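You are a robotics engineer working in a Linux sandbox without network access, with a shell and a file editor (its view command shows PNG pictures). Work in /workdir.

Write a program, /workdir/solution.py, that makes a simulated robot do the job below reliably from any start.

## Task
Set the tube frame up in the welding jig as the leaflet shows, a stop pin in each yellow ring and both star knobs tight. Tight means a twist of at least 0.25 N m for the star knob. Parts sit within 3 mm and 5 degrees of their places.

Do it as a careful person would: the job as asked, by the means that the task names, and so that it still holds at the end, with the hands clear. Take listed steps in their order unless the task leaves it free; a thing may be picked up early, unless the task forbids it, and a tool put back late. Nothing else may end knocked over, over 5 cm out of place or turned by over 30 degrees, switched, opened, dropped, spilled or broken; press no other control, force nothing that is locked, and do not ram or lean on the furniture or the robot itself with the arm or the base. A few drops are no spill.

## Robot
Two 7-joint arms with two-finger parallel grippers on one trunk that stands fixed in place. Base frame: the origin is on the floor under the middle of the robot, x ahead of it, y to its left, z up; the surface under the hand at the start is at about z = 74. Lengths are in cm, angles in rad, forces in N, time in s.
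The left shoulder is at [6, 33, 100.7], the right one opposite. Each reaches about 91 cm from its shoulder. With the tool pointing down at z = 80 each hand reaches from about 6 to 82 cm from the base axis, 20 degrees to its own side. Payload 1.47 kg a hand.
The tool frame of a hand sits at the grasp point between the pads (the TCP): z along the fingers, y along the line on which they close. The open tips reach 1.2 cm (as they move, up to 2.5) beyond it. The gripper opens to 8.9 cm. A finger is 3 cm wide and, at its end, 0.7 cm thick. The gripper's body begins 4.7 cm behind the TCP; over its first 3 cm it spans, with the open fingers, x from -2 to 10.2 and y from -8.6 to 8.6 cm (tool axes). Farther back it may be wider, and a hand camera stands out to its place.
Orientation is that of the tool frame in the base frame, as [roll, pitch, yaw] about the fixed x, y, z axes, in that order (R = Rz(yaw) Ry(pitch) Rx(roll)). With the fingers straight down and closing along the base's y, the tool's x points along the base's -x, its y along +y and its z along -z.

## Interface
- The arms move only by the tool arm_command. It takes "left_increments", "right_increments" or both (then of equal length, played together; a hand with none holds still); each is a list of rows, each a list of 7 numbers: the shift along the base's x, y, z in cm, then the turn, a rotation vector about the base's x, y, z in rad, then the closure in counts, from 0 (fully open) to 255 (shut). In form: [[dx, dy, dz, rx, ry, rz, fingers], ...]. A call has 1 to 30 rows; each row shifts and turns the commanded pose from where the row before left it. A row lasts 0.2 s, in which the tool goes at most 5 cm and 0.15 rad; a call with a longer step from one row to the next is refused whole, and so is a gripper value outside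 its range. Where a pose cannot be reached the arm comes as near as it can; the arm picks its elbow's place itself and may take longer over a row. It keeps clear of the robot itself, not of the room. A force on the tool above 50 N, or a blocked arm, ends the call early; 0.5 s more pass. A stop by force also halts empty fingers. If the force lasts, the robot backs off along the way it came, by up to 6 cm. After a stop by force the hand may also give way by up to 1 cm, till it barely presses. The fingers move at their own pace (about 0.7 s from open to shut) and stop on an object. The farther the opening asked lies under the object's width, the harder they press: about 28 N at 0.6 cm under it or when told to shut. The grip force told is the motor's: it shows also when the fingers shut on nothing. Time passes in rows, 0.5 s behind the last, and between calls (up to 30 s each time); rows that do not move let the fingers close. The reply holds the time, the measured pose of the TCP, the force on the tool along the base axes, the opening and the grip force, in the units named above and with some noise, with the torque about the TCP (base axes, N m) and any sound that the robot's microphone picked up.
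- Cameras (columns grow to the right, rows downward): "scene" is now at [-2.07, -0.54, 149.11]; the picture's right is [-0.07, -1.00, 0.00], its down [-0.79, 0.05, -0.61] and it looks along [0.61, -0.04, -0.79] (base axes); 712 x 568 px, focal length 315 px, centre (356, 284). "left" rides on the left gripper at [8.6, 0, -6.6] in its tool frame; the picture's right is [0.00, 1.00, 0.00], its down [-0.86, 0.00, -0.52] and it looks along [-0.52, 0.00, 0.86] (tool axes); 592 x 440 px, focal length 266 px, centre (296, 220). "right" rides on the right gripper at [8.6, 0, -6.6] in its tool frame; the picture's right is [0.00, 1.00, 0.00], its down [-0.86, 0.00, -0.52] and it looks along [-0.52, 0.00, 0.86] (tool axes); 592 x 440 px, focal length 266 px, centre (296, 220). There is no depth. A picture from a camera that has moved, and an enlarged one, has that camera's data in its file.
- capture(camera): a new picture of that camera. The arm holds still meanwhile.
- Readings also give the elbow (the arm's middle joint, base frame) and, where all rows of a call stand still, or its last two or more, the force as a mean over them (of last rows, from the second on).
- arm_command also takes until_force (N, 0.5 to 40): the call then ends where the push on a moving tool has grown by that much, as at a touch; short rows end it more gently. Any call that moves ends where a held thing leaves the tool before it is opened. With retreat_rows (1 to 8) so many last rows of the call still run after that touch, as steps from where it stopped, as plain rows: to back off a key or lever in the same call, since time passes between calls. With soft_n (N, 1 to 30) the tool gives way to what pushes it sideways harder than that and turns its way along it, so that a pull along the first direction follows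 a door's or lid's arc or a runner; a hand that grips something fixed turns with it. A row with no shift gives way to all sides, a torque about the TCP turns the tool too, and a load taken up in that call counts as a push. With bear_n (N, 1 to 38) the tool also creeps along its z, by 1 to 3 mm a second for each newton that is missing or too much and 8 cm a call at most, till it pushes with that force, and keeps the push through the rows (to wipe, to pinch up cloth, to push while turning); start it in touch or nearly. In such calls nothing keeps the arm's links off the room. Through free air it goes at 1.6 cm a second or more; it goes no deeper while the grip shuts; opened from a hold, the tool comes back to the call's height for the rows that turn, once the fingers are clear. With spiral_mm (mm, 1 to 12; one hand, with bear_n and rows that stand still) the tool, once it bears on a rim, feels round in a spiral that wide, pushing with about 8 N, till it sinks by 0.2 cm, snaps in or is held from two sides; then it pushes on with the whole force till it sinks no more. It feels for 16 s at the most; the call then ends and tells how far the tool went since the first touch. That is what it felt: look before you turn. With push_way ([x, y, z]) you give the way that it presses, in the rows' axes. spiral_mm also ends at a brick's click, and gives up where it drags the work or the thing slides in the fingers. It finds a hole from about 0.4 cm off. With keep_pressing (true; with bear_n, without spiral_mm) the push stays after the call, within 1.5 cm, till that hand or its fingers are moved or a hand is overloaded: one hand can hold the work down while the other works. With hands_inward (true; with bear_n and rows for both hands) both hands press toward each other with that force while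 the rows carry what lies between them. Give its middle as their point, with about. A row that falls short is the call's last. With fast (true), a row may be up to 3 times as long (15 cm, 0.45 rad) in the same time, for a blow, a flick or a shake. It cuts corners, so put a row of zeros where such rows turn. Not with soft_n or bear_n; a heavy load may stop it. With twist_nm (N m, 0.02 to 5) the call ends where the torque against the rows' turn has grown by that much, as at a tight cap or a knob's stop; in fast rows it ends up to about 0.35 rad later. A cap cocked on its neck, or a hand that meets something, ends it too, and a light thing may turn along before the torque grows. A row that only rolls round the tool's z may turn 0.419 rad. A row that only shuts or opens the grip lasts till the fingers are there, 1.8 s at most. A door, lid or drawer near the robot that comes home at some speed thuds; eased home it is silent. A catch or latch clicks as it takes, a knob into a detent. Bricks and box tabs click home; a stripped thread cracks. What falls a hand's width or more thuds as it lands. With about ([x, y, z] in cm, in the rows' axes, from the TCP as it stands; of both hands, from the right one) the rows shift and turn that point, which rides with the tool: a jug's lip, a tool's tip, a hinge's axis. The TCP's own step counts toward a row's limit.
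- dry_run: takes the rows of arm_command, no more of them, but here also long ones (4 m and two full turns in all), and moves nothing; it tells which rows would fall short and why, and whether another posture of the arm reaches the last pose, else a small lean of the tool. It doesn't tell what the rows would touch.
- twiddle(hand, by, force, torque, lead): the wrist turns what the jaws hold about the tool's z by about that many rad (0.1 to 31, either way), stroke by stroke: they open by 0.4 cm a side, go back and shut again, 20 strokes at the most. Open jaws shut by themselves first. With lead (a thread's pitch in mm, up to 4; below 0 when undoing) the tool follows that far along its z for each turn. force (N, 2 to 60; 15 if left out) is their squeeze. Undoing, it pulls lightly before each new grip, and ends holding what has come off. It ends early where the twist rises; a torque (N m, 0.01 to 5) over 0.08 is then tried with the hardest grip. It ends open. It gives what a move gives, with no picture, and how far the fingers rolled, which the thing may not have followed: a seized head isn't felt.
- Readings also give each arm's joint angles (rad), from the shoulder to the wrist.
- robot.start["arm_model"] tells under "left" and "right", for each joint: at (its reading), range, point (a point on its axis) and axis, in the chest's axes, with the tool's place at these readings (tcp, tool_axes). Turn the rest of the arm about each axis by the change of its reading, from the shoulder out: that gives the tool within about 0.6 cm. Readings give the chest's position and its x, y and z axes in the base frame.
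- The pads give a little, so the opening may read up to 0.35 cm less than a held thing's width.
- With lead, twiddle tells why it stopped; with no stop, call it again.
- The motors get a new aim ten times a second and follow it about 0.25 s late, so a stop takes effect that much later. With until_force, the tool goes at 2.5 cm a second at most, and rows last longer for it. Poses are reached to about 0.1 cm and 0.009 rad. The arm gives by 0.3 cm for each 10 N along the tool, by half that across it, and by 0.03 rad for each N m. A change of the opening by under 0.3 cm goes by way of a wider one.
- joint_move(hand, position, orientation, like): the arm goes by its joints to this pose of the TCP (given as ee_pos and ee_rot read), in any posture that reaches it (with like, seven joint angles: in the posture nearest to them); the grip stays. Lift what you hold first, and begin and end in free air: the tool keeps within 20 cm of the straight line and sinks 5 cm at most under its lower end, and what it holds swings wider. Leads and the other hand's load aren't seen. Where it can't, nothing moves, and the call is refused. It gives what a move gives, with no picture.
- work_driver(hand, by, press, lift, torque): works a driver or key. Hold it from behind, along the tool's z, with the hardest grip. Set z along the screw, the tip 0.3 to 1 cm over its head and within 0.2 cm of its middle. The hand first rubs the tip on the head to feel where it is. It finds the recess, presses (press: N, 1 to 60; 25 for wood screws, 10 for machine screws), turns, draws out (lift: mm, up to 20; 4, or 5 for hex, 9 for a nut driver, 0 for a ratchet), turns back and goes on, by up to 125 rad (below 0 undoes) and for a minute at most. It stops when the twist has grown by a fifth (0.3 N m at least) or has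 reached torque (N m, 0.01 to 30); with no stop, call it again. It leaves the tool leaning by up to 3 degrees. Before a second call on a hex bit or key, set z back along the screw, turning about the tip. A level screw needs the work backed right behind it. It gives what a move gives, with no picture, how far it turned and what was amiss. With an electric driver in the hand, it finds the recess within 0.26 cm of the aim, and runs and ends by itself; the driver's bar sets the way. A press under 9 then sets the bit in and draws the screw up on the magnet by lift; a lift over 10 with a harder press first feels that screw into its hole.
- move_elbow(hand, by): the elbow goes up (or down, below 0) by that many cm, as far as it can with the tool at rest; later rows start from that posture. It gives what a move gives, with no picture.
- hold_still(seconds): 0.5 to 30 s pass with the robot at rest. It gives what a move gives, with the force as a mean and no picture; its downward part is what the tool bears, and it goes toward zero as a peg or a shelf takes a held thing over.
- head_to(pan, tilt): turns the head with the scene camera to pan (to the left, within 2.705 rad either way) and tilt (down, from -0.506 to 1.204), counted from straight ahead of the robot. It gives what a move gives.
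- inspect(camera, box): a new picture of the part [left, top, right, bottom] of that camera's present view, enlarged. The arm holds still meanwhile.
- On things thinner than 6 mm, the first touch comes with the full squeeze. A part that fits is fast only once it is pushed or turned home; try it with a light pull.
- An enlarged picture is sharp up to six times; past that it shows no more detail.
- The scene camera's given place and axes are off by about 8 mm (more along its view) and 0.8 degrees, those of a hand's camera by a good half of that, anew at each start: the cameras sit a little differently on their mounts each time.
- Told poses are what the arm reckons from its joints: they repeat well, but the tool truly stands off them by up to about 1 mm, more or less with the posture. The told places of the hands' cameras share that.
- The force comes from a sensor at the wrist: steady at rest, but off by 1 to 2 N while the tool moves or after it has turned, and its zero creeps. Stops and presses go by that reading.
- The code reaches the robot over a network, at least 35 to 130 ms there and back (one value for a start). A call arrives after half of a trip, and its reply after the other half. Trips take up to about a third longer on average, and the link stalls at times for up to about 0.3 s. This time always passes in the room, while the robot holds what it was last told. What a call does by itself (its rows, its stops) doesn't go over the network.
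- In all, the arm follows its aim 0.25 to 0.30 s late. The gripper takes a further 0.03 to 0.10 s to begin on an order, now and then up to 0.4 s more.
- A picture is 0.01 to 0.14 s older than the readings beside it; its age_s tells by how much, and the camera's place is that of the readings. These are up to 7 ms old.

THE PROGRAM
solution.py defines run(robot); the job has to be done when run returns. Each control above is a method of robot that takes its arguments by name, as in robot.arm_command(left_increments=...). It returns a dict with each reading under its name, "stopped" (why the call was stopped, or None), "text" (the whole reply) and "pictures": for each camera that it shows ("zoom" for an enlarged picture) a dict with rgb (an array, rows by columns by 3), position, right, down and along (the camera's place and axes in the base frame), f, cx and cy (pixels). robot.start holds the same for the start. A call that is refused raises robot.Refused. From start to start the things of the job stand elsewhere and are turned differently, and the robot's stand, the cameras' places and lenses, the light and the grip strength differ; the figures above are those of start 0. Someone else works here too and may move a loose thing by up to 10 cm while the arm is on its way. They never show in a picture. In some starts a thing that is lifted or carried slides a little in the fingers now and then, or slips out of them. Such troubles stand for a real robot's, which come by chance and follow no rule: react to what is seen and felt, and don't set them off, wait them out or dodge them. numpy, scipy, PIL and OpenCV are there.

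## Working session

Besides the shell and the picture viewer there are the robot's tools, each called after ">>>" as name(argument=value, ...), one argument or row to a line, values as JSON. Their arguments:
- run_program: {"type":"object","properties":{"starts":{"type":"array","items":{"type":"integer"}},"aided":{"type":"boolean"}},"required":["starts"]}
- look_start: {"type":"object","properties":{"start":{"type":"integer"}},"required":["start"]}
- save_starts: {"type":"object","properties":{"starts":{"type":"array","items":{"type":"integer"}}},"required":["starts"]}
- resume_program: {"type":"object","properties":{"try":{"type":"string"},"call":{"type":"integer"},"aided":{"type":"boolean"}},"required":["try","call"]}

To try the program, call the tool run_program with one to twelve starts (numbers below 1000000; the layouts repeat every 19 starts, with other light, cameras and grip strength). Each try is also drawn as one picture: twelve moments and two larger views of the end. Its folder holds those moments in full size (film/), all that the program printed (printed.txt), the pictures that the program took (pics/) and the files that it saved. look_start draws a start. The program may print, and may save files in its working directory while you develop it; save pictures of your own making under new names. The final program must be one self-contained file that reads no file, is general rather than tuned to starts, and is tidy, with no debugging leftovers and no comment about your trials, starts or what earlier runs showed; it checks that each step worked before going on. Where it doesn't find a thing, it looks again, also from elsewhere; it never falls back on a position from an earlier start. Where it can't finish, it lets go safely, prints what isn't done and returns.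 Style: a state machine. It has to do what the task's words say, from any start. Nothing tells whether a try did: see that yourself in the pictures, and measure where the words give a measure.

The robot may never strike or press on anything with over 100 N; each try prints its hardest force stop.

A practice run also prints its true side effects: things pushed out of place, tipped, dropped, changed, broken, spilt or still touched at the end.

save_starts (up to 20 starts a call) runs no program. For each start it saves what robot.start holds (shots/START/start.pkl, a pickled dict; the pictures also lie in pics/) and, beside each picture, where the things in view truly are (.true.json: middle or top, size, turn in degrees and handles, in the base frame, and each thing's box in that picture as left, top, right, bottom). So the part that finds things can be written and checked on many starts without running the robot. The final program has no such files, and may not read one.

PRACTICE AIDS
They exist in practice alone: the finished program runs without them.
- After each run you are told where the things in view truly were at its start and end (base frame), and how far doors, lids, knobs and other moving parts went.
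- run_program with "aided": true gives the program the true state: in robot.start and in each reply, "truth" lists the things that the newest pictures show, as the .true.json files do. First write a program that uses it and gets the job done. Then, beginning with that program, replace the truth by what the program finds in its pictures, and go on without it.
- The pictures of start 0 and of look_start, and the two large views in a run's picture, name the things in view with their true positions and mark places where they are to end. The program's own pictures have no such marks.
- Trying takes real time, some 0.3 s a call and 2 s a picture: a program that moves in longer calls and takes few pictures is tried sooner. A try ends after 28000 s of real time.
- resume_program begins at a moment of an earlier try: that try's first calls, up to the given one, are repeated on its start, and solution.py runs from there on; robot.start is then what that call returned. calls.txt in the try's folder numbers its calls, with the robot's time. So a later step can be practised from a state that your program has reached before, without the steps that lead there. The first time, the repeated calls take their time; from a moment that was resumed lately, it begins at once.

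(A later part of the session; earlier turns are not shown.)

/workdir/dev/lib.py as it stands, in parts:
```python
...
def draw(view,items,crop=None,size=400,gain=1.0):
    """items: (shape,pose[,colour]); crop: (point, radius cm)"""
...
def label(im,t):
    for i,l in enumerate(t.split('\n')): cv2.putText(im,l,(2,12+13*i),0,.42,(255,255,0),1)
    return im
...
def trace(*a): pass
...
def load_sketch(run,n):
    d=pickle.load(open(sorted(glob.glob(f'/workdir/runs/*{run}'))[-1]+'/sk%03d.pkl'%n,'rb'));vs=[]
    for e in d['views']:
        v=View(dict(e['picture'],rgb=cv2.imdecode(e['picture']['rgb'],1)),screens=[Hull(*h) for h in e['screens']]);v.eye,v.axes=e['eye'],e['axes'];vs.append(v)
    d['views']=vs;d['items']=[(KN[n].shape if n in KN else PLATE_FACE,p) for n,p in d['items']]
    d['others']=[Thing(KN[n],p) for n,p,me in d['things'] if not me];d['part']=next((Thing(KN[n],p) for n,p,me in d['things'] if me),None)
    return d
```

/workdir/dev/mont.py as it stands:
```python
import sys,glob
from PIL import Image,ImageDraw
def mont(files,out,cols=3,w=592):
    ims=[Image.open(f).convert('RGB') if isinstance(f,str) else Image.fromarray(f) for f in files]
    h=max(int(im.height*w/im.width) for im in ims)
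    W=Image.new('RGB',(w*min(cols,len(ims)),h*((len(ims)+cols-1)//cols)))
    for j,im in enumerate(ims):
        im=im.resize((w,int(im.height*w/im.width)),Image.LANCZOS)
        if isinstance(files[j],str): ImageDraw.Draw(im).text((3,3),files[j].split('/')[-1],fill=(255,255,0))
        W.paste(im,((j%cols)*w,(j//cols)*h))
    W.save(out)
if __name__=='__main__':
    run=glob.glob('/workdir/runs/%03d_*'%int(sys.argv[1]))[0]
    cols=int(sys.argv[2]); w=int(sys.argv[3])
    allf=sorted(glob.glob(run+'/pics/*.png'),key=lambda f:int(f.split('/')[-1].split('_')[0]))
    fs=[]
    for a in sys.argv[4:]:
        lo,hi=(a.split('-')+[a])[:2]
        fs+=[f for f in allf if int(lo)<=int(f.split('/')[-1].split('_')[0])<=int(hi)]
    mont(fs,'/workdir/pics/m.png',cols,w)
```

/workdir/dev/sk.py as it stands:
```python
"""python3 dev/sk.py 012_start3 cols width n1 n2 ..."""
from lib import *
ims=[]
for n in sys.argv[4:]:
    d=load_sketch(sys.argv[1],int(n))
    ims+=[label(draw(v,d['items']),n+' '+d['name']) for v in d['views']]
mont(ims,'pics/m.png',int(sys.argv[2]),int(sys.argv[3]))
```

>>> run_program(
  starts=[23,34,24,26,27,29,31,32,33,35],
)

```text
start 23: the program ran to its end; ended at 1729 s after 690 calls; force stops 0; side effects: none; picture: runs/019_start23/film.png
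truly, at the start (base frame, cm): stop pin middle [73.7, 17.7, 75.2], turned -8.0 degrees; stop pin middle [43.9, 25.4, 76.0], turned 172.0 degrees; stop pin middle [50.1, 48.6, 76.0], turned 66.0 degrees; stop pin middle [48.6, 39.1, 76.0], turned 108.0 degrees; stop pin middle [57.3, 16.8, 75.2], turned 0.0 degrees; stop pin middle [77.8, 25.1, 76.0], turned 153.0 degrees; stop pin middle [69.3, 35.7, 76.0], turned 144.0 degrees; stop pin middle [34.0, 9.6, 76.0], turned -176.0 degrees; stop pin middle [62.6, 15.9, 76.0], turned -28.0 degrees; stop pin middle [77.8, 15.1, 76.0], turned -142.0 degrees; long mitred tube middle [59.2, -29.0, 75.2], turned -7.0 degrees; short mitred tube middle [43.0, -2.5, 75.2], turned -104.0 degrees; clamp bar middle [42.6, 32.9, 74.6], turned -85.0 degrees; long mitred tube middle [58.6, -35.8, 75.2], turned 1.0 degrees; short mitred tube middle [60.7, -51.5, 75.2], turned 109.0 degrees; clamp bar middle [69.3, 40.6, 74.6], turned 87.0 degrees
truly, at the end (base frame, cm): stop pin middle [66.5, -23.0, 77.0], turned 79.0 degrees; stop pin middle [66.5, 12.1, 77.0], turned 175.0 degrees; stop pin middle [51.5, 7.0, 77.0], turned 27.0 degrees; stop pin middle [61.5, -2.9, 77.0], turned 18.0 degrees; stop pin middle [56.5, -23.0, 77.0], turned 163.0 degrees; stop pin middle [71.5, 7.0, 77.0], turned 135.0 degrees; stop pin middle [56.5, 12.0, 77.0], turned 118.0 degrees; stop pin middle [51.5, -17.9, 77.0], turned 13.0 degrees; stop pin middle [61.5, -8.0, 77.0], turned 152.0 degrees; long mitred tube middle [53.9, -5.5, 78.4], turned -90.0 degrees; short mitred tube middle [61.5, 9.5, 78.4], turned -180.0 degrees; clamp bar middle [61.6, -12.9, 80.3], turned -90.0 degrees; long mitred tube middle [69.0, -5.4, 78.4], turned 90.0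 degrees; short mitred tube middle [61.5, -20.5, 78.4], turned 0.0 degrees; clamp bar middle [61.6, 2.0, 80.3], turned 90.0 degrees; square-cut tube middle [61.4, -5.5, 78.4], turned 180.0 degrees
carry: TEST DROP short tube[-0.12 -18.85 6.80]
carry: TEST DROP clamp bar[-7.40 19.59 7.06]
carry: TEST DROP star knob[-0.71 17.82 8.11]
real 2990 clock 1728.0 moves 30

start 34: the program ran to its end; ended at 2089 s after 817 calls; force stops 0; side effects: none; picture: runs/019_start34/film.png
truly, at the start (base frame, cm): stop pin middle [40.5, -2.2, 76.0], turned -42.0 degrees; stop pin middle [36.6, 9.8, 76.0], turned 147.0 degrees; stop pin middle [41.3, 40.5, 76.0], turned -88.0 degrees; stop pin middle [71.9, 48.8, 76.0], turned 105.0 degrees; stop pin middle [75.5, 42.4, 76.0], turned -168.0 degrees; stop pin middle [64.0, 31.2, 76.0], turned -37.0 degrees; stop pin middle [76.9, 5.7, 76.0], turned 159.0 degrees; stop pin middle [33.3, 16.4, 76.0], turned -74.0 degrees; stop pin middle [77.4, 16.3, 76.0], turned -85.0 degrees; stop pin middle [68.7, 31.8, 75.5], turned 167.0 degrees; long mitred tube middle [64.5, -15.5, 75.2], turned 0.0 degrees; short mitred tube middle [48.3, -30.9, 75.2], turned -7.0 degrees; clamp bar middle [59.0, 47.7, 74.6], turned -99.0 degrees; long mitred tube middle [68.0, -21.2, 75.2], turned -178.0 degrees; short mitred tube middle [71.1, -37.7, 75.2], turned -130.0 degrees; clamp bar middle [56.8, 62.3, 74.6], turned -98.0 degrees
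truly, at the end (base frame, cm): stop pin middle [51.5, -2.9, 77.0], turned -55.0 degrees; stop pin middle [56.5, -8.0, 77.0], turned 125.0 degrees; stop pin middle [71.5, 22.0, 77.0], turned -115.0 degrees; stop pin middle [56.5, 27.0, 77.0], turned 126.0 degrees; stop pin middle [61.5, 7.0, 77.0], turned -27.0 degrees; stop pin middle [61.5, 12.0, 77.0], turned 177.0 degrees; stop pin middle [66.5, -8.0, 77.0], turned 129.0 degrees; stop pin middle [51.5, 22.0, 77.0], turned 108.0 degrees; stop pin middle [71.5, -3.0, 77.0], turned 61.0 degrees; stop pin middle [66.5, 27.1, 77.0], turned -11.0 degrees; long mitred tube middle [69.0, 9.6, 78.4], turned 90.0 degrees; short mitred tube middle [61.5, 24.6, 78.4], turned -179.0 degrees; clamp bar middle [61.6, 1.9, 80.3], turned -90.0 degrees; long mitred tube middle [54.0, 9.5, 78.4], turned -90.0 degrees; short mitred tube middle [61.4, -5.4, 78.4], turned 0.0 degrees; clamp bar middle [61.4, 17.0, 80.3], turned -90.0 degrees
grip: the right arm was stopped: stopped in row 7 (right hand): the held thing left the tool; the commanded pose is now the measured one
grip: the left arm was stopped: stopped in row 8 (left hand): the held thing left the tool; the commanded pose is now the measured one
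grip: the fingers shut to 0.0 cm, which is not the stop pin
carry: TEST DROP stop pin[-3.06 12.40 5.50]
carry: TEST DROP long tube[-3.08 -13.24 10.07]
carry: the right arm was stopped: stopped in row 16 (right hand): the held thing left the tool; the commanded pose is now the measured one
grip: the right arm was stopped: stopped in row 7 (right hand): the held thing left the tool; the commanded pose is now the measured one
carry: the right arm was stopped: stopped in row 13 (right hand): the held thing left the tool; the commanded pose is now the measured one
carry: TEST DROP clamp bar[-1.43 11.75 8.85]
release: the left arm fell short
real 3895 clock 2088.2 moves 36

start 24: the program ran to its end; ended at 1451 s after 591 calls; force stops 0; side effects: none; picture: runs/019_start24/film.png
truly, at the start (base frame, cm): stop pin middle [80.7, 20.9, 76.0], turned -99.0 degrees; stop pin middle [54.4, 16.8, 75.2], turned 0.0 degrees; stop pin middle [69.0, 41.8, 76.0], turned 159.0 degrees; stop pin middle [40.4, 22.9, 76.0], turned -48.0 degrees; stop pin middle [89.1, 21.4, 76.0], turned -136.0 degrees; stop pin middle [50.8, 45.1, 76.0], turned -19.0 degrees; stop pin middle [41.4, 9.2, 76.0], turned 45.0 degrees; stop pin middle [45.2, 31.5, 76.0], turned 156.0 degrees; stop pin middle [38.0, 1.5, 76.0], turned 15.0 degrees; stop pin middle [68.9, 16.3, 76.0], turned 160.0 degrees; long mitred tube middle [61.2, -29.1, 75.2], turned -3.0 degrees; short mitred tube middle [36.6, -44.9, 75.2], turned 152.0 degrees; clamp bar middle [59.1, 31.8, 74.6], turned -87.0 degrees; long mitred tube middle [65.5, -36.5, 75.2], turned 0.0 degrees; short mitred tube middle [54.2, -52.2, 75.2], turned 39.0 degrees; clamp bar middle [40.3, 44.6, 74.6], turned -15.0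 degrees
truly, at the end (base frame, cm): stop pin middle [61.5, -8.0, 77.0], turned -162.0 degrees; stop pin middle [51.5, -18.0, 77.0], turned 146.0 degrees; stop pin middle [61.5, -2.9, 77.0], turned 72.0 degrees; stop pin middle [51.5, 7.0, 77.0], turned -64.0 degrees; stop pin middle [56.5, -23.0, 77.0], turned 11.0 degrees; stop pin middle [56.5, 12.0, 77.0], turned 125.0 degrees; stop pin middle [66.5, -23.0, 77.0], turned -17.0 degrees; stop pin middle [66.5, 12.0, 77.0], turned -124.0 degrees; long mitred tube middle [69.0, -5.4, 78.4], turned 90.0 degrees; short mitred tube middle [61.5, 9.5, 78.4], turned -180.0 degrees; clamp bar middle [61.6, -13.0, 80.3], turned 90.0 degrees; long mitred tube middle [54.0, -5.4, 78.4], turned -90.0 degrees; short mitred tube middle [61.7, -20.5, 78.4], turned 0.0 degrees; clamp bar middle [61.5, 2.0, 80.3], turned -90.0 degrees; square-cut tube middle [61.5, -5.4, 78.4], turned -180.0 degrees; star knob middle [61.5, 2.0, 82.1], turned -108.0 degrees
carry: TEST DROP long tube[6.69 -7.23 6.26]
carry: TEST DROP cross tube[-0.69 -8.41 9.90]
carry: TEST DROP clamp bar[-8.79 25.21 6.91]
release: the left arm fell short
real 2290 clock 1450.5 moves 26

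start 26: the program ran to its end; ended at 1978 s after 848 calls; force stops 0; side effects: none; picture: runs/019_start26/film.png
truly, at the start (base frame, cm): stop pin middle [73.6, 36.9, 76.0], turned -92.0 degrees; stop pin middle [40.2, 5.3, 76.0], turned -74.0 degrees; stop pin middle [40.7, 19.3, 76.0], turned -165.0 degrees; stop pin middle [40.3, 0.9, 76.0], turned 100.0 degrees; stop pin middle [46.9, 9.6, 76.0], turned 65.0 degrees; stop pin middle [46.1, 19.6, 76.0], turned 171.0 degrees; stop pin middle [46.5, 3.9, 76.0], turned 31.0 degrees; stop pin middle [75.6, 8.7, 76.0], turned 160.0 degrees; stop pin middle [81.7, 29.1, 76.0], turned -29.0 degrees; stop pin middle [66.5, 12.0, 77.0], turned -55.0 degrees; long mitred tube middle [49.0, -22.8, 75.2], turned -5.0 degrees; short mitred tube middle [51.1, -36.2, 75.2], turned 6.0 degrees; clamp bar middle [58.3, 36.6, 74.6], turned -92.0 degrees; long mitred tube middle [56.1, -30.3, 75.2], turned -1.0 degrees; short mitred tube middle [56.6, -43.8, 75.2], turned 2.0 degrees; clamp bar middle [52.6, 43.3, 74.6], turned -92.0 degrees
truly, at the end (base frame, cm): stop pin middle [61.5, 2.0, 77.0], turned -179.0 degrees; stop pin middle [56.5, -18.0, 77.0], turned -79.0 degrees; stop pin middle [66.5, -18.0, 77.0], turned 151.0 degrees; stop pin middle [51.5, 12.1, 77.0], turned 147.0 degrees; stop pin middle [71.5, -12.9, 77.0], turned 176.0 degrees; stop pin middle [56.5, 17.1, 77.0], turned 170.0 degrees; stop pin middle [51.5, -13.0, 77.0], turned 63.0 degrees; stop pin middle [71.5, 12.0, 77.0], turned 146.0 degrees; stop pin middle [61.5, -2.9, 77.0], turned -96.0 degrees; stop pin middle [66.5, 17.1, 77.0], turned -70.0 degrees; long mitred tube middle [54.0, -0.5, 78.4], turned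 -90.0 degrees; short mitred tube middle [61.6, 14.6, 78.4], turned 180.0 degrees; clamp bar middle [61.4, -8.0, 80.3], turned -90.0 degrees; long mitred tube middle [68.9, -0.5, 78.4], turned 90.0 degrees; short mitred tube middle [61.5, -15.5, 78.4], turned 0.0 degrees; clamp bar middle [61.6, 7.0, 80.3], turned -90.0 degrees
carry: TEST DROP stop pin[3.50 -7.19 9.58]
carry: TEST DROP clamp bar[-1.91 15.68 7.87]
carry: TEST DROP star knob[-0.28 21.58 7.74]
release: the star knob does not show in its place
release: the star knob does not show in its place
release: the star knob does not show in its place
release: the star knob does not show in its place
release: the star knob does not show in its place
real 3269 clock 1977.3 moves 35

start 27: the program ran to its end; ended at 2267 s after 900 calls; force stops 0; side effects: none; picture: runs/019_start27/film.png
truly, at the start (base frame, cm): stop pin middle [43.2, 15.3, 75.2], turned -103.0 degrees; stop pin middle [74.6, 10.2, 76.0], turned -165.0 degrees; stop pin middle [60.4, 38.2, 76.0], turned -127.0 degrees; stop pin middle [49.9, 7.3, 75.2], turned 180.0 degrees; stop pin middle [31.9, 4.9, 76.0], turned 69.0 degrees; stop pin middle [48.2, 36.5, 76.0], turned 95.0 degrees; stop pin middle [63.3, 16.5, 76.8], turned -90.0 degrees; stop pin middle [69.8, 6.8, 75.2], turned -2.0 degrees; stop pin middle [87.5, 10.1, 76.0], turned -93.0 degrees; stop pin middle [69.3, 26.4, 76.0], turned 133.0 degrees; long mitred tube middle [47.7, -39.2, 75.2], turned 0.0 degrees; short mitred tube middle [56.1, -52.9, 75.2], turned 1.0 degrees; clamp bar middle [48.2, 22.6, 74.6], turned -86.0 degrees; long mitred tube middle [73.0, -45.9, 75.2], turned -8.0 degrees; short mitred tube middle [48.4, -65.2, 75.2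], turned 94.0 degrees; clamp bar middle [55.5, 27.9, 74.6], turned -88.0 degrees
truly, at the end (base frame, cm): stop pin middle [71.5, -2.9, 77.0], turned -171.0 degrees; stop pin middle [66.5, 2.1, 77.0], turned -154.0 degrees; stop pin middle [61.5, -18.0, 77.0], turned 131.0 degrees; stop pin middle [66.5, -33.0, 77.0], turned 12.0 degrees; stop pin middle [56.5, -33.0, 77.0], turned -179.0 degrees; stop pin middle [61.5, -12.9, 77.0], turned -69.0 degrees; stop pin middle [51.5, -3.0, 77.0], turned 146.0 degrees; stop pin middle [51.5, -27.9, 77.0], turned -146.0 degrees; stop pin middle [56.5, 2.1, 77.0], turned 102.0 degrees; long mitred tube middle [69.0, -15.4, 78.4], turned 90.0 degrees; short mitred tube middle [61.5, -30.4, 78.4], turned 0.0 degrees; clamp bar middle [61.6, -22.9, 80.3], turned -90.0 degrees; long mitred tube middle [54.0, -15.4, 78.4], turned -90.0 degrees; short mitred tube middle [61.5, -0.4, 78.4], turned 180.0 degrees; clamp bar middle [61.5, -8.0, 80.3], turned -90.0 degrees; square-cut tube middle [61.4, -15.5, 78.4], turned 180.0 degrees
grip: the fingers shut to 0.0 cm, which is not the stop pin
carry: the left arm was stopped: stopped in row 10 (left hand): the held thing left the tool; the commanded pose is now the measured one
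grip: the right arm was stopped: stopped in row 8 (right hand): the held thing left the tool; the commanded pose is now the measured one
carry: TEST DROP long tube[-8.78 -4.54 6.24]
carry: TEST DROP cross tube[-0.93 -17.96 6.87]
grip: the right arm was stopped: stopped in row 8 (right hand): the held thing left the tool; the commanded pose is now the measured one
carry: TEST DROP star knob[1.95 10.71 9.62]
grip: the fingers shut to 3.1 cm, which is not the star knob
grip: the fingers shut to 2.1 cm, which is not the star knob
real 3853 clock 2265.7 moves 40

start 29: the program ran to its end; ended at 1838 s after 784 calls; force stops 0; side effects: none; picture: runs/019_start29/film.png
truly, at the start (base frame, cm): stop pin middle [51.5, 28.6, 76.8], turned -87.0 degrees; stop pin middle [38.7, 11.8, 75.2], turned -79.0 degrees; stop pin middle [39.5, 0.4, 76.0], turned 101.0 degrees; stop pin middle [45.1, 21.8, 76.0], turned 154.0 degrees; stop pin middle [76.3, 17.7, 76.0], turned 137.0 degrees; stop pin middle [42.5, -2.2, 76.0], turned 76.0 degrees; stop pin middle [36.0, 38.2, 76.0], turned 99.0 degrees; stop pin middle [36.4, 29.9, 76.0], turned -164.0 degrees; stop pin middle [88.7, 32.1, 76.0], turned -135.0 degrees; stop pin middle [73.2, 35.7, 76.0], turned -154.0 degrees; long mitred tube middle [71.3, -25.3, 75.2], turned -3.0 degrees; short mitred tube middle [54.3, -46.0, 75.2], turned 97.0 degrees; clamp bar middle [56.9, 37.7, 74.6], turned -88.0 degrees; long mitred tube middle [66.1, -33.3, 75.2], turned 0.0 degrees; short mitred tube middle [31.6, -19.7, 75.2], turned -60.0 degrees; clamp bar middle [47.2, 50.4, 74.6], turned 121.0 degrees
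truly, at the end (base frame, cm): stop pin middle [61.5, -3.0, 77.0], turned -147.0 degrees; stop pin middle [71.5, -13.0, 77.0], turned -57.0 degrees; stop pin middle [61.5, 2.0, 77.0], turned 71.0 degrees; stop pin middle [51.5, -13.0, 77.0], turned 124.0 degrees; stop pin middle [56.5, -18.0, 77.0], turned -115.0 degrees; stop pin middle [51.5, 12.0, 77.0], turned 79.0 degrees; stop pin middle [56.5, 17.0, 77.0], turned 176.0 degrees; stop pin middle [66.5, -18.0, 77.0], turned -136.0 degrees; stop pin middle [66.5, 17.0, 77.0], turned 163.0 degrees; long mitred tube middle [54.0, -0.5, 78.4], turned -90.0 degrees; short mitred tube middle [61.5, 14.5, 78.4], turned -180.0 degrees; clamp bar middle [61.5, 7.0, 80.3], turned -90.0 degrees; long mitred tube middle [69.1, -0.5, 78.4], turned 90.0 degrees; short mitred tube middle [61.5, -15.6, 78.4], turned 0.0 degrees; clamp bar middle [61.5, -8.0, 80.3], turned -90.0 degrees; square-cut tube middle [61.5, -0.5, 78.4], turned -180.0 degrees
carry: TEST DROP cross tube[4.88 -9.75 9.97]
grip: the fingers met something on the way down to the cross tube
carry: TEST DROP clamp bar[-3.37 17.68 7.83]
approach: the clamp bar is not where it was seen
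carry: TEST DROP star knob[2.69 11.59 9.42]
grip: the fingers shut to 1.6 cm, which is not the star knob
real 2855 clock 1837.2 moves 36

start 31: the program ran to its end; ended at 1426 s after 584 calls; force stops 0; side effects: none; picture: runs/019_start31/film.png
truly, at the start (base frame, cm): stop pin middle [41.6, 34.7, 76.0], turned -107.0 degrees; stop pin middle [44.9, 10.0, 76.0], turned -12.0 degrees; stop pin middle [37.0, 15.4, 76.0], turned -171.0 degrees; stop pin middle [42.7, 21.8, 76.0], turned -139.0 degrees; stop pin middle [51.5, 11.2, 76.0], turned 163.0 degrees; stop pin middle [47.1, -10.9, 76.0], turned -68.0 degrees; stop pin middle [40.3, -11.6, 76.0], turned 155.0 degrees; stop pin middle [76.6, 31.9, 76.0], turned 175.0 degrees; stop pin middle [70.2, 30.7, 76.0], turned 162.0 degrees; stop pin middle [77.1, 20.8, 76.0], turned -109.0 degrees; long mitred tube middle [54.2, -36.1, 75.2], turned 0.0 degrees; short mitred tube middle [69.4, -62.9, 75.2], turned -44.0 degrees; clamp bar middle [56.3, 27.5, 74.6], turned -81.0 degrees; long mitred tube middle [62.6, -41.7, 75.2], turned 1.0 degrees; short mitred tube middle [54.0, -47.8, 75.2], turned 180.0 degrees; clamp bar middle [55.1, 37.2, 74.6], turned 90.0 degrees
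truly, at the end (base frame, cm): stop pin middle [56.5, 7.1, 77.0], turned -132.0 degrees; stop pin middle [51.5, 2.0, 77.0], turned -13.0 degrees; stop pin middle [66.5, -28.0, 77.0], turned 163.0 degrees; stop pin middle [56.5, -28.0, 77.0], turned 78.0 degrees; stop pin middle [61.5, -8.0, 77.0], turned -157.0 degrees; stop pin middle [51.5, -23.0, 77.0], turned 143.0 degrees; stop pin middle [61.5, -13.0, 77.0], turned 147.0 degrees; stop pin middle [66.5, 7.1, 77.0], turned 135.0 degrees; stop pin middle [71.5, 2.0, 77.0], turned -126.0 degrees; long mitred tube middle [54.0, -10.5, 78.4], turned -90.0 degrees; short mitred tube middle [61.5, -25.4, 78.4], turned 0.0 degrees; clamp bar middle [61.5, -2.9, 80.3], turned -90.0 degrees; long mitred tube middle [69.0, -10.5, 78.4], turned 90.0 degrees; short mitred tube middle [61.5, 4.6, 78.4], turned -180.0 degrees; clamp bar middle [61.5, -18.0, 80.3], turned 90.0 degrees; square-cut tube middle [61.5, -10.5, 78.4], turned 0.0 degrees
carry: TEST DROP long tube[-7.41 -6.06 6.21]
carry: TEST DROP clamp bar[-0.76 12.33 8.51]
carry: TEST DROP star knob[2.20 15.64 8.36]
real 2117 clock 1425.2 moves 25

start 32: the program ran to its end; ended at 1929 s after 787 calls; force stops 0; side effects: none; picture: runs/019_start32/film.png
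truly, at the start (base frame, cm): stop pin middle [47.3, 5.5, 76.0], turned -85.0 degrees; stop pin middle [48.6, 43.1, 76.0], turned 127.0 degrees; stop pin middle [38.8, 16.4, 76.0], turned -101.0 degrees; stop pin middle [40.5, 22.7, 76.0], turned -125.0 degrees; stop pin middle [40.4, 10.5, 76.0], turned -141.0 degrees; stop pin middle [64.2, 22.3, 76.0], turned 34.0 degrees; stop pin middle [32.0, 23.3, 76.0], turned 1.0 degrees; stop pin middle [64.8, 47.8, 76.0], turned -6.0 degrees; stop pin middle [78.1, 10.6, 76.0], turned 153.0 degrees; stop pin middle [77.4, 46.5, 76.0], turned 72.0 degrees; long mitred tube middle [75.0, -36.7, 75.2], turned 2.0 degrees; short mitred tube middle [42.1, -2.7, 75.2], turned 90.0 degrees; clamp bar middle [58.3, 37.6, 74.6], turned -84.0 degrees; long mitred tube middle [69.2, -30.0, 75.2], turned -4.0 degrees; short mitred tube middle [60.1, -48.6, 75.2], turned 42.0 degrees; clamp bar middle [52.9, 51.9, 74.6], turned -109.0 degrees
truly, at the end (base frame, cm): stop pin middle [56.5, 17.0, 77.0], turned -101.0 degrees; stop pin middle [66.5, 17.0, 77.0], turned 96.0 degrees; stop pin middle [51.5, -13.0, 77.0], turned -117.0 degrees; stop pin middle [56.5, -18.0, 77.0], turned -176.0 degrees; stop pin middle [71.5, -13.0, 77.0], turned -122.0 degrees; stop pin middle [61.5, 2.0, 77.0], turned 49.0 degrees; stop pin middle [66.5, -18.0, 77.0], turned -34.0 degrees; stop pin middle [51.5, 12.0, 77.0], turned -50.0 degrees; stop pin middle [61.5, -3.0, 77.0], turned -140.0 degrees; stop pin middle [71.5, 12.0, 77.0], turned 37.0 degrees; long mitred tube middle [69.1, -0.5, 78.4], turned 90.0 degrees; short mitred tube middle [61.6, 14.4, 78.4], turned -180.0 degrees; clamp bar middle [61.5, 6.9, 80.3], turned -90.0 degrees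; long mitred tube middle [54.0, -0.5, 78.4], turned -90.0 degrees; short mitred tube middle [61.5, -15.4, 78.4], turned 0.0 degrees; clamp bar middle [61.5, -8.1, 80.3], turned -90.0 degrees
grip: the stop pin is no longer in the fingers
grip: the right arm was stopped: stopped in row 7 (right hand): the held thing left the tool; the commanded pose is now the measured one
carry: TEST DROP stop pin[4.08 1.41 5.91]
carry: TEST DROP long tube[2.14 -14.42 6.15]
grip: the left arm was stopped: stopped in row 7 (left hand): the held thing left the tool; the commanded pose is now the measured one
carry: TEST DROP star knob[2.49 12.40 8.39]
grip: the fingers met something on the way down to the star knob
real 3422 clock 1927.8 moves 35

start 33: the program ran to its end; ended at 1535 s after 612 calls; force stops 0; side effects: none; picture: runs/019_start33/film.png
truly, at the start (base frame, cm): stop pin middle [76.9, 42.3, 76.0], turned -44.0 degrees; stop pin middle [45.8, 42.1, 76.0], turned 44.0 degrees; stop pin middle [44.4, 48.0, 76.0], turned -21.0 degrees; stop pin middle [40.5, 14.7, 76.0], turned 50.0 degrees; stop pin middle [75.6, 18.5, 76.0], turned 78.0 degrees; stop pin middle [77.4, 47.1, 76.0], turned -21.0 degrees; stop pin middle [51.5, 52.0, 76.0], turned 112.0 degrees; stop pin middle [43.6, -4.2, 76.0], turned 112.0 degrees; stop pin middle [71.9, 43.9, 76.0], turned 16.0 degrees; stop pin middle [89.6, 35.5, 76.0], turned -63.0 degrees; long mitred tube middle [62.3, -26.4, 75.2], turned 0.0 degrees; short mitred tube middle [53.5, -37.3, 75.2], turned -2.0 degrees; clamp bar middle [58.9, 37.6, 74.6], turned -100.0 degrees; long mitred tube middle [64.6, -32.0, 75.2], turned -1.0 degrees; short mitred tube middle [56.2, -49.1, 75.2], turned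 32.0 degrees; clamp bar middle [59.3, 44.7, 74.6], turned -94.0 degrees
truly, at the end (base frame, cm): stop pin middle [61.5, -3.0, 77.0], turned -79.0 degrees; stop pin middle [66.5, 17.0, 77.0], turned 19.0 degrees; stop pin middle [51.5, 12.0, 77.0], turned -131.0 degrees; stop pin middle [66.5, -18.0, 77.0], turned 14.0 degrees; stop pin middle [71.5, 12.0, 77.0], turned 54.0 degrees; stop pin middle [56.5, -18.0, 77.0], turned -127.0 degrees; stop pin middle [51.5, -13.0, 77.0], turned 34.0 degrees; stop pin middle [71.5, -12.9, 77.0], turned 100.0 degrees; stop pin middle [61.5, 2.1, 77.0], turned -41.0 degrees; stop pin middle [56.5, 17.0, 77.0], turned -10.0 degrees; long mitred tube middle [54.0, -0.5, 78.4], turned -90.0 degrees; short mitred tube middle [61.5, 14.5, 78.4], turned 0.0 degrees; clamp bar middle [61.5, 7.1, 80.3], turned -90.0 degrees; long mitred tube middle [69.0, -0.3, 78.4], turned 90.0 degrees; short mitred tube middle [61.5, -15.5, 78.4], turned 0.0 degrees; clamp bar middle [61.5, -8.0, 80.3], turned -90.0 degrees
carry: TEST DROP short tube[-1.63 -19.58 6.33]
carry: TEST DROP cross tube[-1.02 -7.10 9.90]
carry: TEST DROP clamp bar[-0.78 21.64 7.16]
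real 2408 clock 1533.4 moves 28

start 35: the program ran to its end; ended at 1536 s after 635 calls; force stops 0; side effects: none; picture: runs/019_start35/film.png
truly, at the start (base frame, cm): stop pin middle [42.2, 4.0, 76.0], turned 152.0 degrees; stop pin middle [76.5, 25.9, 76.0], turned 122.0 degrees; stop pin middle [34.5, 7.5, 76.0], turned -76.0 degrees; stop pin middle [33.1, 29.2, 76.0], turned -178.0 degrees; stop pin middle [43.0, 23.5, 76.0], turned 6.0 degrees; stop pin middle [69.9, 37.7, 76.0], turned 170.0 degrees; stop pin middle [35.2, 20.3, 76.0], turned 149.0 degrees; stop pin middle [64.6, 49.8, 76.0], turned 54.0 degrees; stop pin middle [87.9, 31.0, 76.0], turned 122.0 degrees; stop pin middle [44.8, 42.7, 76.0], turned -116.0 degrees; long mitred tube middle [68.2, -24.7, 75.2], turned 0.0 degrees; short mitred tube middle [55.0, -40.1, 75.2], turned -23.0 degrees; clamp bar middle [56.2, 36.4, 74.6], turned -90.0 degrees; long mitred tube middle [64.5, -31.3, 75.2], turned 0.0 degrees; short mitred tube middle [32.5, -16.0, 75.2], turned -59.0 degrees; clamp bar middle [60.3, 43.0, 74.6], turned -89.0 degrees
truly, at the end (base frame, cm): stop pin middle [51.5, 12.0, 77.0], turned 145.0 degrees; stop pin middle [61.5, -3.0, 77.0], turned 80.0 degrees; stop pin middle [71.5, -13.0, 77.0], turned -122.0 degrees; stop pin middle [56.5, -18.0, 77.0], turned 140.0 degrees; stop pin middle [66.5, -18.0, 77.0], turned -34.0 degrees; stop pin middle [66.5, 17.0, 77.0], turned 153.0 degrees; stop pin middle [61.5, 2.0, 77.0], turned -36.0 degrees; stop pin middle [51.5, -13.0, 77.0], turned -13.0 degrees; stop pin middle [56.5, 17.0, 77.0], turned -146.0 degrees; long mitred tube middle [69.0, -0.5, 78.4], turned 90.0 degrees; short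 mitred tube middle [61.5, -15.4, 78.4], turned 0.0 degrees; clamp bar middle [61.5, 6.9, 80.3], turned -90.0 degrees; long mitred tube middle [54.0, -0.5, 78.4], turned 90.0 degrees; short mitred tube middle [61.5, 14.5, 78.4], turned 180.0 degrees; clamp bar middle [61.5, -8.1, 80.3], turned -90.0 degrees; square-cut tube middle [61.5, -0.5, 78.4], turned 0.0 degrees
approach: the stop pin is not where it was seen
carry: TEST DROP long tube[6.29 -7.84 6.16]
carry: TEST DROP short tube[-2.90 -25.95 5.20]
carry: TEST DROP star knob[-2.27 12.60 8.67]
release: the left arm fell short
real 2549 clock 1535.6 moves 28
```

```bash
cd /workdir; cat dev/jig.py; cat > dev/ends.py <<'EOF'
"""last survey of each run"""
from lib import *
ims=[]
for r in sorted(glob.glob(f'runs/{sys.argv[1]}_*')):
    n=[int(l.split()[1]) for l in open(r+'/trace.txt') if l.startswith('sketch') and 'survey' in l][-1]
    v=load_sketch(r[5:],n)['views'][0]
    ims.append(label(draw(v,[],((0,0,0),23),480)[90:390].copy(),r[5:]))
mont(ims,'pics/m.png',3,480)
EOF
python3 dev/ends.py 019; grep -E "^(move|pluck|examined|!!|around|sketch|rests|width|lowered|knob|twiddle|doubtful)" runs/019_start26/trace.txt | sed -n '/TEST DROP star/,$p' | head -40 | cut -c1-170; grep -B7 "^!! release: the left" runs/019_start{34,24,35}/trace.txt -h | grep -E "short|lowered" | cut -c1-170
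```

```text
"""crop of the jig in survey sketches: run:n ..."""
from lib import *
ims=[]
for a in sys.argv[2:]:
    r,n=a.split(':');d=load_sketch(r,int(n))
    ims.append(label(draw(d['views'][0],d['items'],((0,0,0),22),900,1.2)[130:740],a))
mont(ims,'pics/m.png',2,int(sys.argv[1]))
!! carry: TEST DROP star knob[-0.28 21.58 7.74]
sketch 71 survey
move star knob left 1.13 True [15.40 21.04 -1.50] [0.00 0.00 1.00] to [0.00 -7.50 6.10] [0.00 0.00 1.00]
examined [-0.13 -0.08 0.00 0.00 0.00 -0.26] 0.75 0.50 1.00
sketch 72 examine
width 4.29 [0.10 -0.10 0.10] [-0.01 0.00 0.08 0.07 -0.02 -0.34]
sketch 73 hold
lowered star knob 0 stay -0.20 [0.00 0.30 -0.60] [0.04 -0.03 1.20 0.27 -0.02 0.03]
sketch 74 hold
lowered star knob 1 stay -0.20 [0.00 -0.60 0.70] [-0.01 -0.01 0.04 0.11 -0.14 0.00]
rests star knob [0.01 0.01 0.07 -0.00 -0.00 -0.08] 0.72 0.48 1.84
sketch 75 rests
sketch 76 survey
move star knob left 6.62 True [-1.32 21.98 -1.29] [-0.02 -0.41 0.91] to [0.00 7.50 6.10] [0.00 0.00 1.00]
examined [0.36 0.14 -0.39 2.96 0.28 3.50] 0.77 0.51 1.52
sketch 77 examine
width 4.49 [0.00 0.10 0.00] [-0.00 -0.06 0.02 -0.09 0.09 0.02]
sketch 78 hold
lowered star knob 0 stay -0.20 [-0.20 -0.20 -0.20] [0.01 -0.02 -0.17 0.19 0.16 -0.00]
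rests star knob [-0.03 -0.13 0.00 0.00 -0.00 -1.48] 0.21 0.14 1.81
sketch 79 rests
!! release: the star knob does not show in its place
sketch 80 survey
move star knob right 5.88 True [-1.12 7.33 5.56] [-0.99 -0.10 0.11] to [0.00 7.50 6.10] [0.00 0.00 1.00]
doubtful 0.36 0.24
sketch 81 around
around [-1.12 7.33 5.56] ([-0.03 7.47 4.67] [0.00 0.00 1.00] 0.73)
examined [0.75 0.14 -0.90 -8.00 82.81 -0.21] 0.49 0.33 1.75
sketch 82 examine
width 4.29 [0.20 0.60 0.50] [0.05 0.03 -0.00 0.04 0.27 -0.01]
sketch 83 hold
sketch 84 hold
lowered star knob 0 stay -0.20 [-0.10 0.00 -0.10] [-0.00 -0.01 -0.23 0.21 -0.03 -0.02]
rests star knob [-0.03 0.14 0.00 0.00 0.00 -4.70] 0.22 0.15 1.84
sketch 85 rests
!! release: the star knob does not show in its place
sketch 86 survey
move star knob right 5.48 True [-1.15 7.35 5.57] [-0.99 -0.07 0.11] to [0.00 7.50 6.10] [0.00 0.00 1.00]
doubtful 0.36 0.24
sketch 87 around
lowered star knob 1 stay -0.20 [0.10 0.00 -0.40] [-0.02 -0.02 1.22 0.20 0.28 -0.02]
short [0.08 0.06 -0.90 -0.00 0.01 0.00] [0.41 0.45 0.13 1.76 -0.16 0.68 0.32]
!! release: the left arm fell short
lowered star knob 1 stay -0.20 [-0.20 -0.10 0.00] [-0.04 0.00 1.21 -0.02 -0.31 0.07]
short [-0.82 -1.04 -0.50 -0.01 0.01 -0.01] [0.29 0.60 0.31 1.46 -0.17 1.06 -0.33]
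!! release: the left arm fell short
lowered star knob 1 stay -0.20 [-0.30 0.20 -0.60] [-0.03 0.02 1.25 0.07 -0.13 -0.11]
short [-0.39 0.08 -0.68 -0.00 0.01 0.00] [0.30 0.62 0.38 1.57 -0.15 0.67 -0.25]
!! release: the left arm fell short
```

View /workdir/pics/m.png

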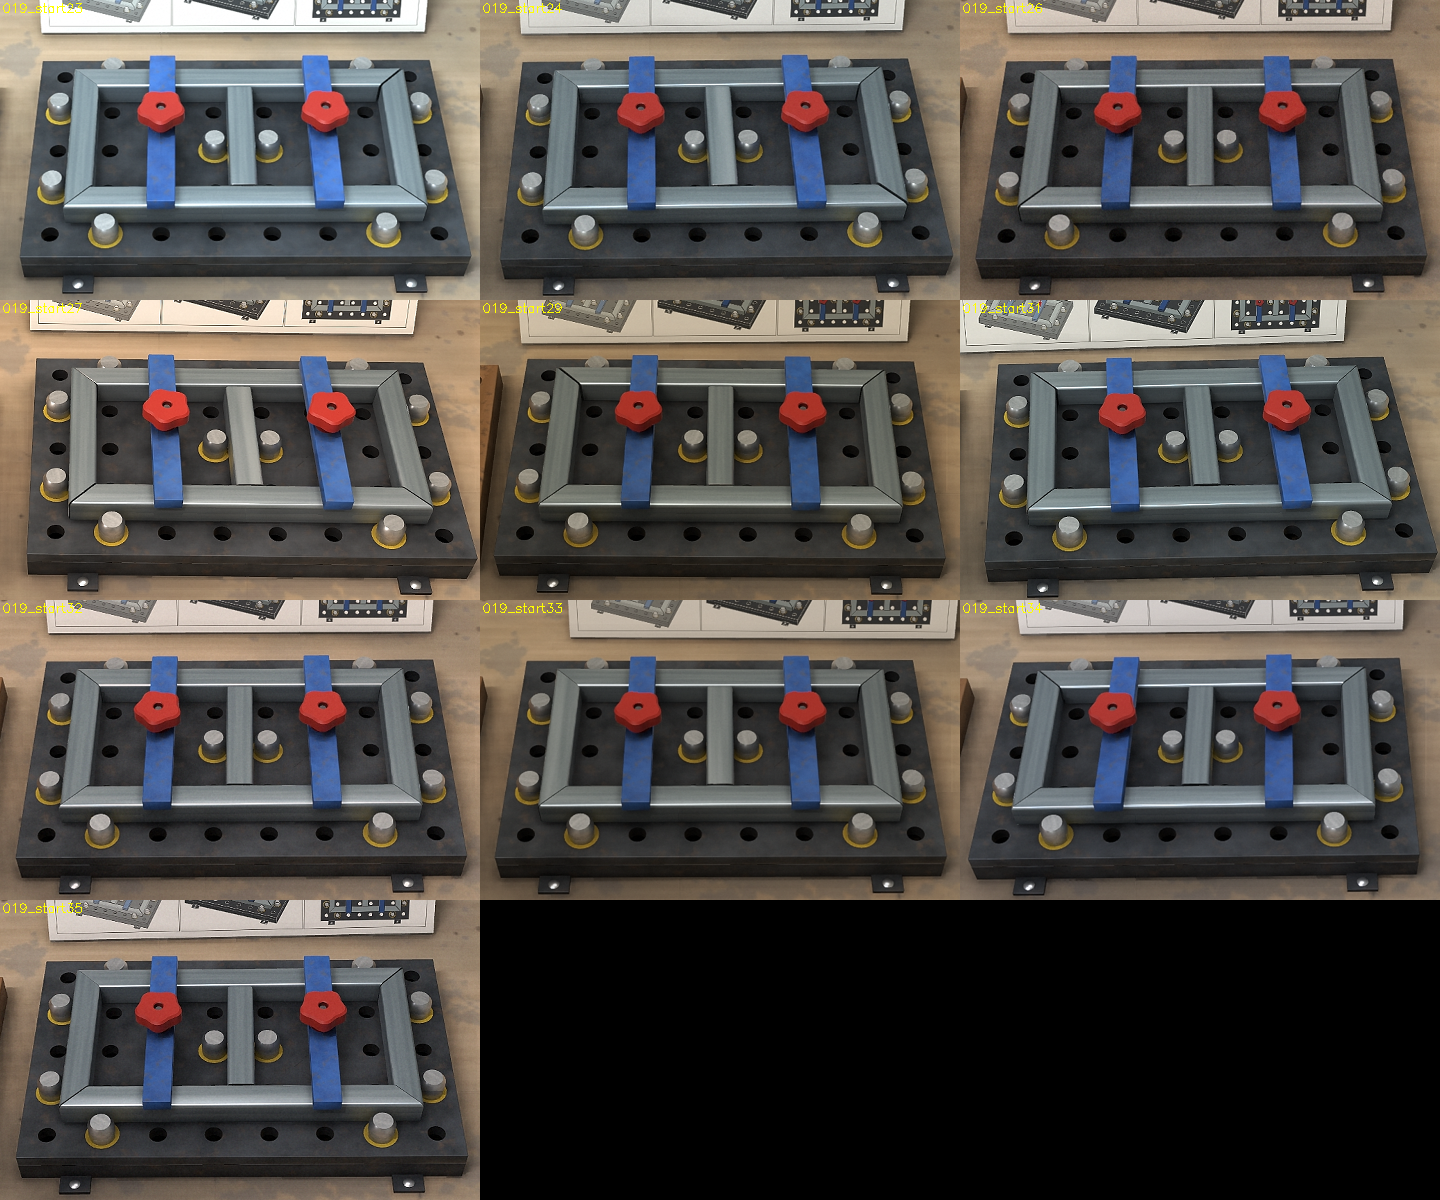

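```bash
cd /workdir && grep -B24 -A3 "^!! release: the left" runs/019_start24/trace.txt -h | cut -c1-230; python3 dev/sk.py 019_start26 4 350 77 78 79 81; grep -h "^lowered star" runs/01[5-9]*/trace.txt | awk '{printf "%s:%s ", $4, $12}'
```

```text
width 4.28 [-0.20 0.00 -0.40] [0.01 0.03 0.04 0.20 -0.00 -0.14]
== CARRY 992.10
travel left [0.00 7.49 9.34] top 10.14 ends 0.00 0.80
joints [0.30 0.68 0.29 1.40 -0.21 1.09 -0.32] [26.89 24.88 120.30]
== LOWER 996.20
jig [-0.02 -0.02 0.07] [0.01 0.03 0.00] 0.76 0.15
hold [0.07 -0.01 -0.11 0.00 -2.00 0.42] 0.61 0.41 1.27
hold [0.07 -0.01 -0.10 0.00 -2.51 0.38] 0.63 0.42 1.27
hold [0.07 -0.02 -0.10 0.00 -2.62 0.39] 0.63 0.42 1.27
sketch 67 hold
settled [0.03 -0.04 -0.02 0.02 0.13 0.05]
stopped stopped in row 6 (left hand): the force on the tool changed by as much as was asked; the commanded pose now lies on the row's line, as far along as the tool got [0.10 0.00 -0.20] [-0.00 -0.02 1.38 0.00 0.00 0.00]
lowered star knob 0 stay -0.20 [0.10 0.00 -0.20] [-0.00 -0.02 1.18 0.02 0.13 0.05]
jig [0.01 -0.01 0.01] [-0.02 0.04 0.00] 0.77 0.15
hold [0.01 0.00 0.01 0.00 -0.51 -0.07] 0.64 0.43 1.24
hold [0.00 0.00 0.01 0.00 -0.63 -0.08] 0.64 0.43 1.24
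hold [0.00 0.00 0.01 0.00 -0.65 -0.09] 0.64 0.43 1.24
sketch 68 hold
settled [-0.02 -0.01 0.02 -0.02 -0.31 0.07]
stopped stopped in row 6 (left hand): the force on the tool changed by as much as was asked; the commanded pose now lies on the row's line, as far along as the tool got [-0.20 -0.10 0.00] [-0.04 0.00 1.41 -0.00 -0.01 0.00]
lowered star knob 1 stay -0.20 [-0.20 -0.10 0.00] [-0.04 0.00 1.21 -0.02 -0.31 0.07]
spiral left [-0.02 0.01 -0.00 -0.00 -0.01 0.00]
== RELEASE 1024.00
short [-0.82 -1.04 -0.50 -0.01 0.01 -0.01] [0.29 0.60 0.31 1.46 -0.17 1.06 -0.33]
!! release: the left arm fell short
== RECOVER 1028.00
== SURVEY 1029.40
travel left [-1.46 32.40 23.84] top 23.84 ends 0.00 0.00
0:[0.00 1:[-0.01 0:[-0.01 0:[0.06 1:[-0.03 0:[-0.02 0:[-0.00 0:[-0.03 0:[0.04 1:[-0.02 0:[-0.01 0:[0.02 1:[0.00 0:[-0.04 0:[0.01 0:[0.00 0:[0.01 0:[-0.02 0:[0.02 1:[0.02 0:[-0.04 0:0.03 0:1.44 1:1.30 0:0.03 0:0.12 0:1.20 1:1.16 0:0.09 0:0.03 0:0.07 0:1.30 1:0.06 0:1.21 1:0.04 0:0.05 0:0.07 0:0.08 0:0.04 0:0.08 0:0.11 0:0.05 0:0.13 0:0.22 0:1.18 1:1.11 0:0.07 0:1.23 1:1.27 0:1.16 1:1.27 0:1.28 1:0.06 0:1.15 1:1.22 0:0.09 0:0.05 0:0.16 0:1.26 1:1.21 0:1.18 1:1.21 0:0.09 0:1.20 1:0.04 0:-0.17 0:-0.23 0:-0.19 0:-0.21 0:-0.20 0:0.81 0:0.09 0:1.28 1:0.04 0:0.15 0:0.05 0:0.10 0:0.12 0:1.30 1:1.27 0:0.05 0:0.10 0:0.05 0:1.27 1:0.08 0:1.23 1:1.22 0:0.05 0:1.20 1:1.25 0:1.32 1:0.15 
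```

View /workdir/pics/m.png

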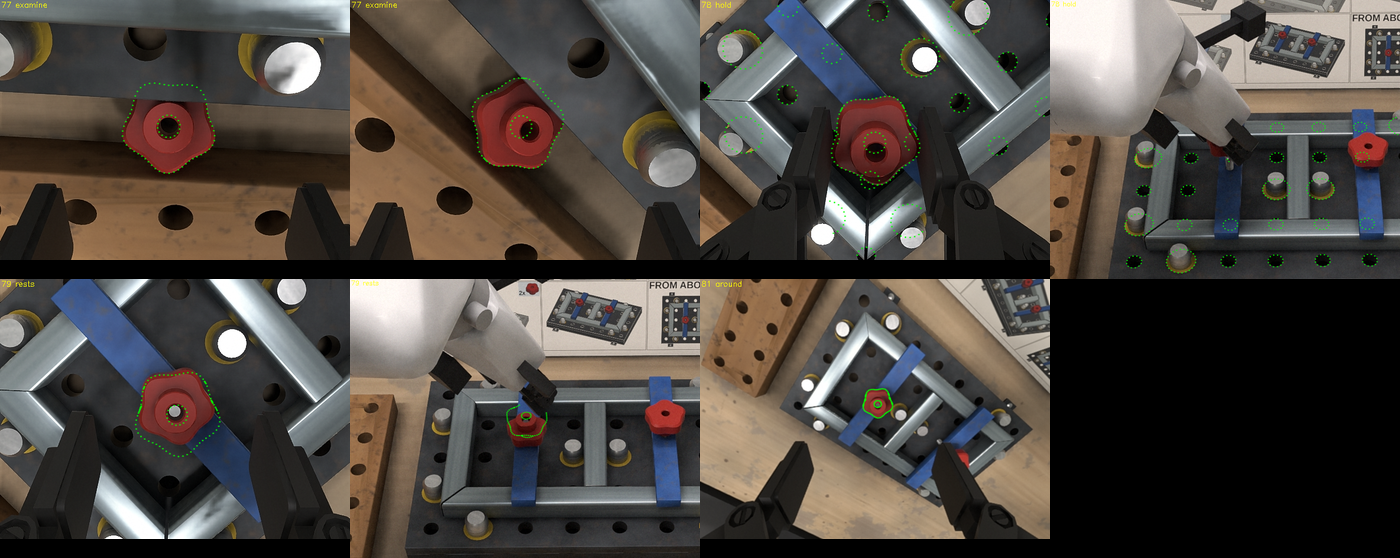

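```bash
cd /workdir && grep -n -B1 -A4 "spiral" runs/019_start24/calls.txt | cut -c1-420; grep -h -A3 "^spiral left" runs/01[5-9]*/trace.txt | grep -vE "^(--|== )" | cut -c1-100 | head -60
```

```text
spiral left 0.06 [-0.03 0.03 0.06 -0.00 -0.01 -0.00]
jig [0.00 0.00 -0.02] [0.03 -0.01 -0.01] 0.75 0.14
rests star knob [-0.00 0.00 0.10 -0.00 -0.00 0.06] 0.72 1.79
spiral left -0.28 [-0.26 0.23 0.25 -0.03 -0.05 -0.05]
short [-0.59 0.46 -0.83 0.01 0.02 0.01] [1.08 1.01 -0.48 1.26 -1.30 0.17 1.91]
!! release: the left arm fell short
spiral left 0.13 [-0.08 0.11 0.13 -0.01 -0.00 -0.01]
jig [-0.02 -0.02 0.01] [0.01 0.01 0.01] 0.86 0.16
rests star knob [0.00 0.01 0.10 0.00 -0.00 0.27] 0.74 1.79
spiral left 0.05 [-0.04 0.04 0.05 -0.00 0.00 0.00]
jig [-0.01 0.00 -0.01] [-0.01 0.00 0.02] 0.84 0.16
rests star knob [0.01 0.01 0.08 0.00 -0.00 -0.21] 0.75 1.84
spiral left [0.06 0.21 2.43 0.00 0.00 -0.01]
jig [0.00 0.02 -0.01] [-0.01 0.03 -0.03] 0.77 0.14
hold [0.00 0.01 -0.07 0.02 -0.16 0.07] 0.56 1.14
hold [0.00 0.01 -0.07 0.02 -0.19 0.07] 0.56 1.14
spiral left [-0.43 0.29 2.47 -0.00 0.00 0.00]
jig [0.00 0.01 0.00] [0.07 0.03 -0.01] 0.76 0.13
hold [0.00 0.01 -0.04 0.04 -0.34 0.16] 0.55 1.15
hold [-0.29 0.06 0.22 0.02 -0.82 0.10] 0.49 1.29
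spiral left [-0.53 0.20 2.44 0.00 -0.01 -0.01]
!! lower: the cross tube does not go into its place
travel right [-26.04 8.06 9.72] top 9.72 ends 0.00 0.00
spiral left [-0.02 0.13 2.41 0.00 -0.01 -0.02]
jig [0.01 0.01 -0.01] [0.02 0.03 -0.01] 0.84 0.22
hold [0.03 -0.00 -0.05 0.00 -0.83 -0.00] 0.54 1.23
hold [0.00 -0.00 0.04 0.00 -1.71 -0.08] 0.56 1.23
spiral left [-0.37 0.30 2.44 -0.00 -0.01 0.00]
jig [-0.03 0.00 -0.01] [-0.04 0.02 -0.06] 0.85 0.22
hold [0.01 -0.00 -0.05 0.01 -0.71 -0.13] 0.56 1.23
hold [-0.01 0.01 0.02 0.01 -1.43 -0.16] 0.58 1.23
spiral left [-0.47 0.15 2.46 -0.00 -0.01 -0.01]
!! lower: the cross tube does not go into its place
travel right [-26.51 8.09 9.31] top 9.31 ends 0.00 0.00
spiral left [0.11 0.14 2.49 -0.00 -0.00 -0.02]
jig [0.02 -0.01 -0.00] [0.03 -0.02 0.03] 0.78 0.16
hold [0.01 -0.01 -0.11 -0.00 0.03 0.06] 0.47 1.57
hold [0.02 -0.01 -0.12 -0.00 0.08 0.07] 0.47 1.57
spiral left [-0.33 0.43 2.49 -0.00 -0.00 -0.00]
jig [-0.02 0.01 0.01] [0.00 0.05 0.08] 0.77 0.14
hold [-0.02 -0.00 -0.11 -0.00 0.07 -0.03] 0.47 1.56
hold [-0.01 -0.00 -0.11 -0.00 0.15 -0.03] 0.47 1.56
spiral left [-0.52 0.11 2.45 -0.01 -0.01 -0.00]
!! lower: the cross tube does not go into its place
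travel right [-19.79 8.03 8.98] top 8.98 ends 0.00 0.00
spiral left [-0.01 0.24 2.46 -0.00 -0.01 -0.01]
jig [-0.02 0.02 -0.01] [0.04 0.02 -0.05] 0.84 0.22
hold [0.03 0.00 -0.04 -0.00 -0.73 0.09] 0.54 1.24
hold [0.01 0.01 0.03 -0.00 -1.43 0.10] 0.55 1.24
spiral left [-0.35 0.27 2.43 -0.00 -0.01 -0.01]
jig [0.00 -0.00 -0.00] [0.01 0.01 0.02] 0.84 0.23
hold [0.02 0.00 -0.06 0.00 -0.66 -0.12] 0.57 1.23
hold [0.00 0.00 -0.01 0.00 -1.25 -0.12] 0.58 1.23
spiral left [-0.46 0.30 2.46 -0.00 -0.00 -0.00]
!! lower: the cross tube does not go into its place
travel right [-26.45 8.08 9.25] top 9.25 ends 0.00 0.00
spiral left [0.12 0.14 2.45 0.00 -0.00 -0.03]
jig [0.01 -0.01 0.01] [-0.02 -0.00 -0.03] 0.78 0.17
hold [0.03 -0.00 -0.13 -0.00 0.04 0.02] 0.47 1.47
hold [0.04 -0.00 -0.13 -0.00 0.18 0.02] 0.47 1.48
```

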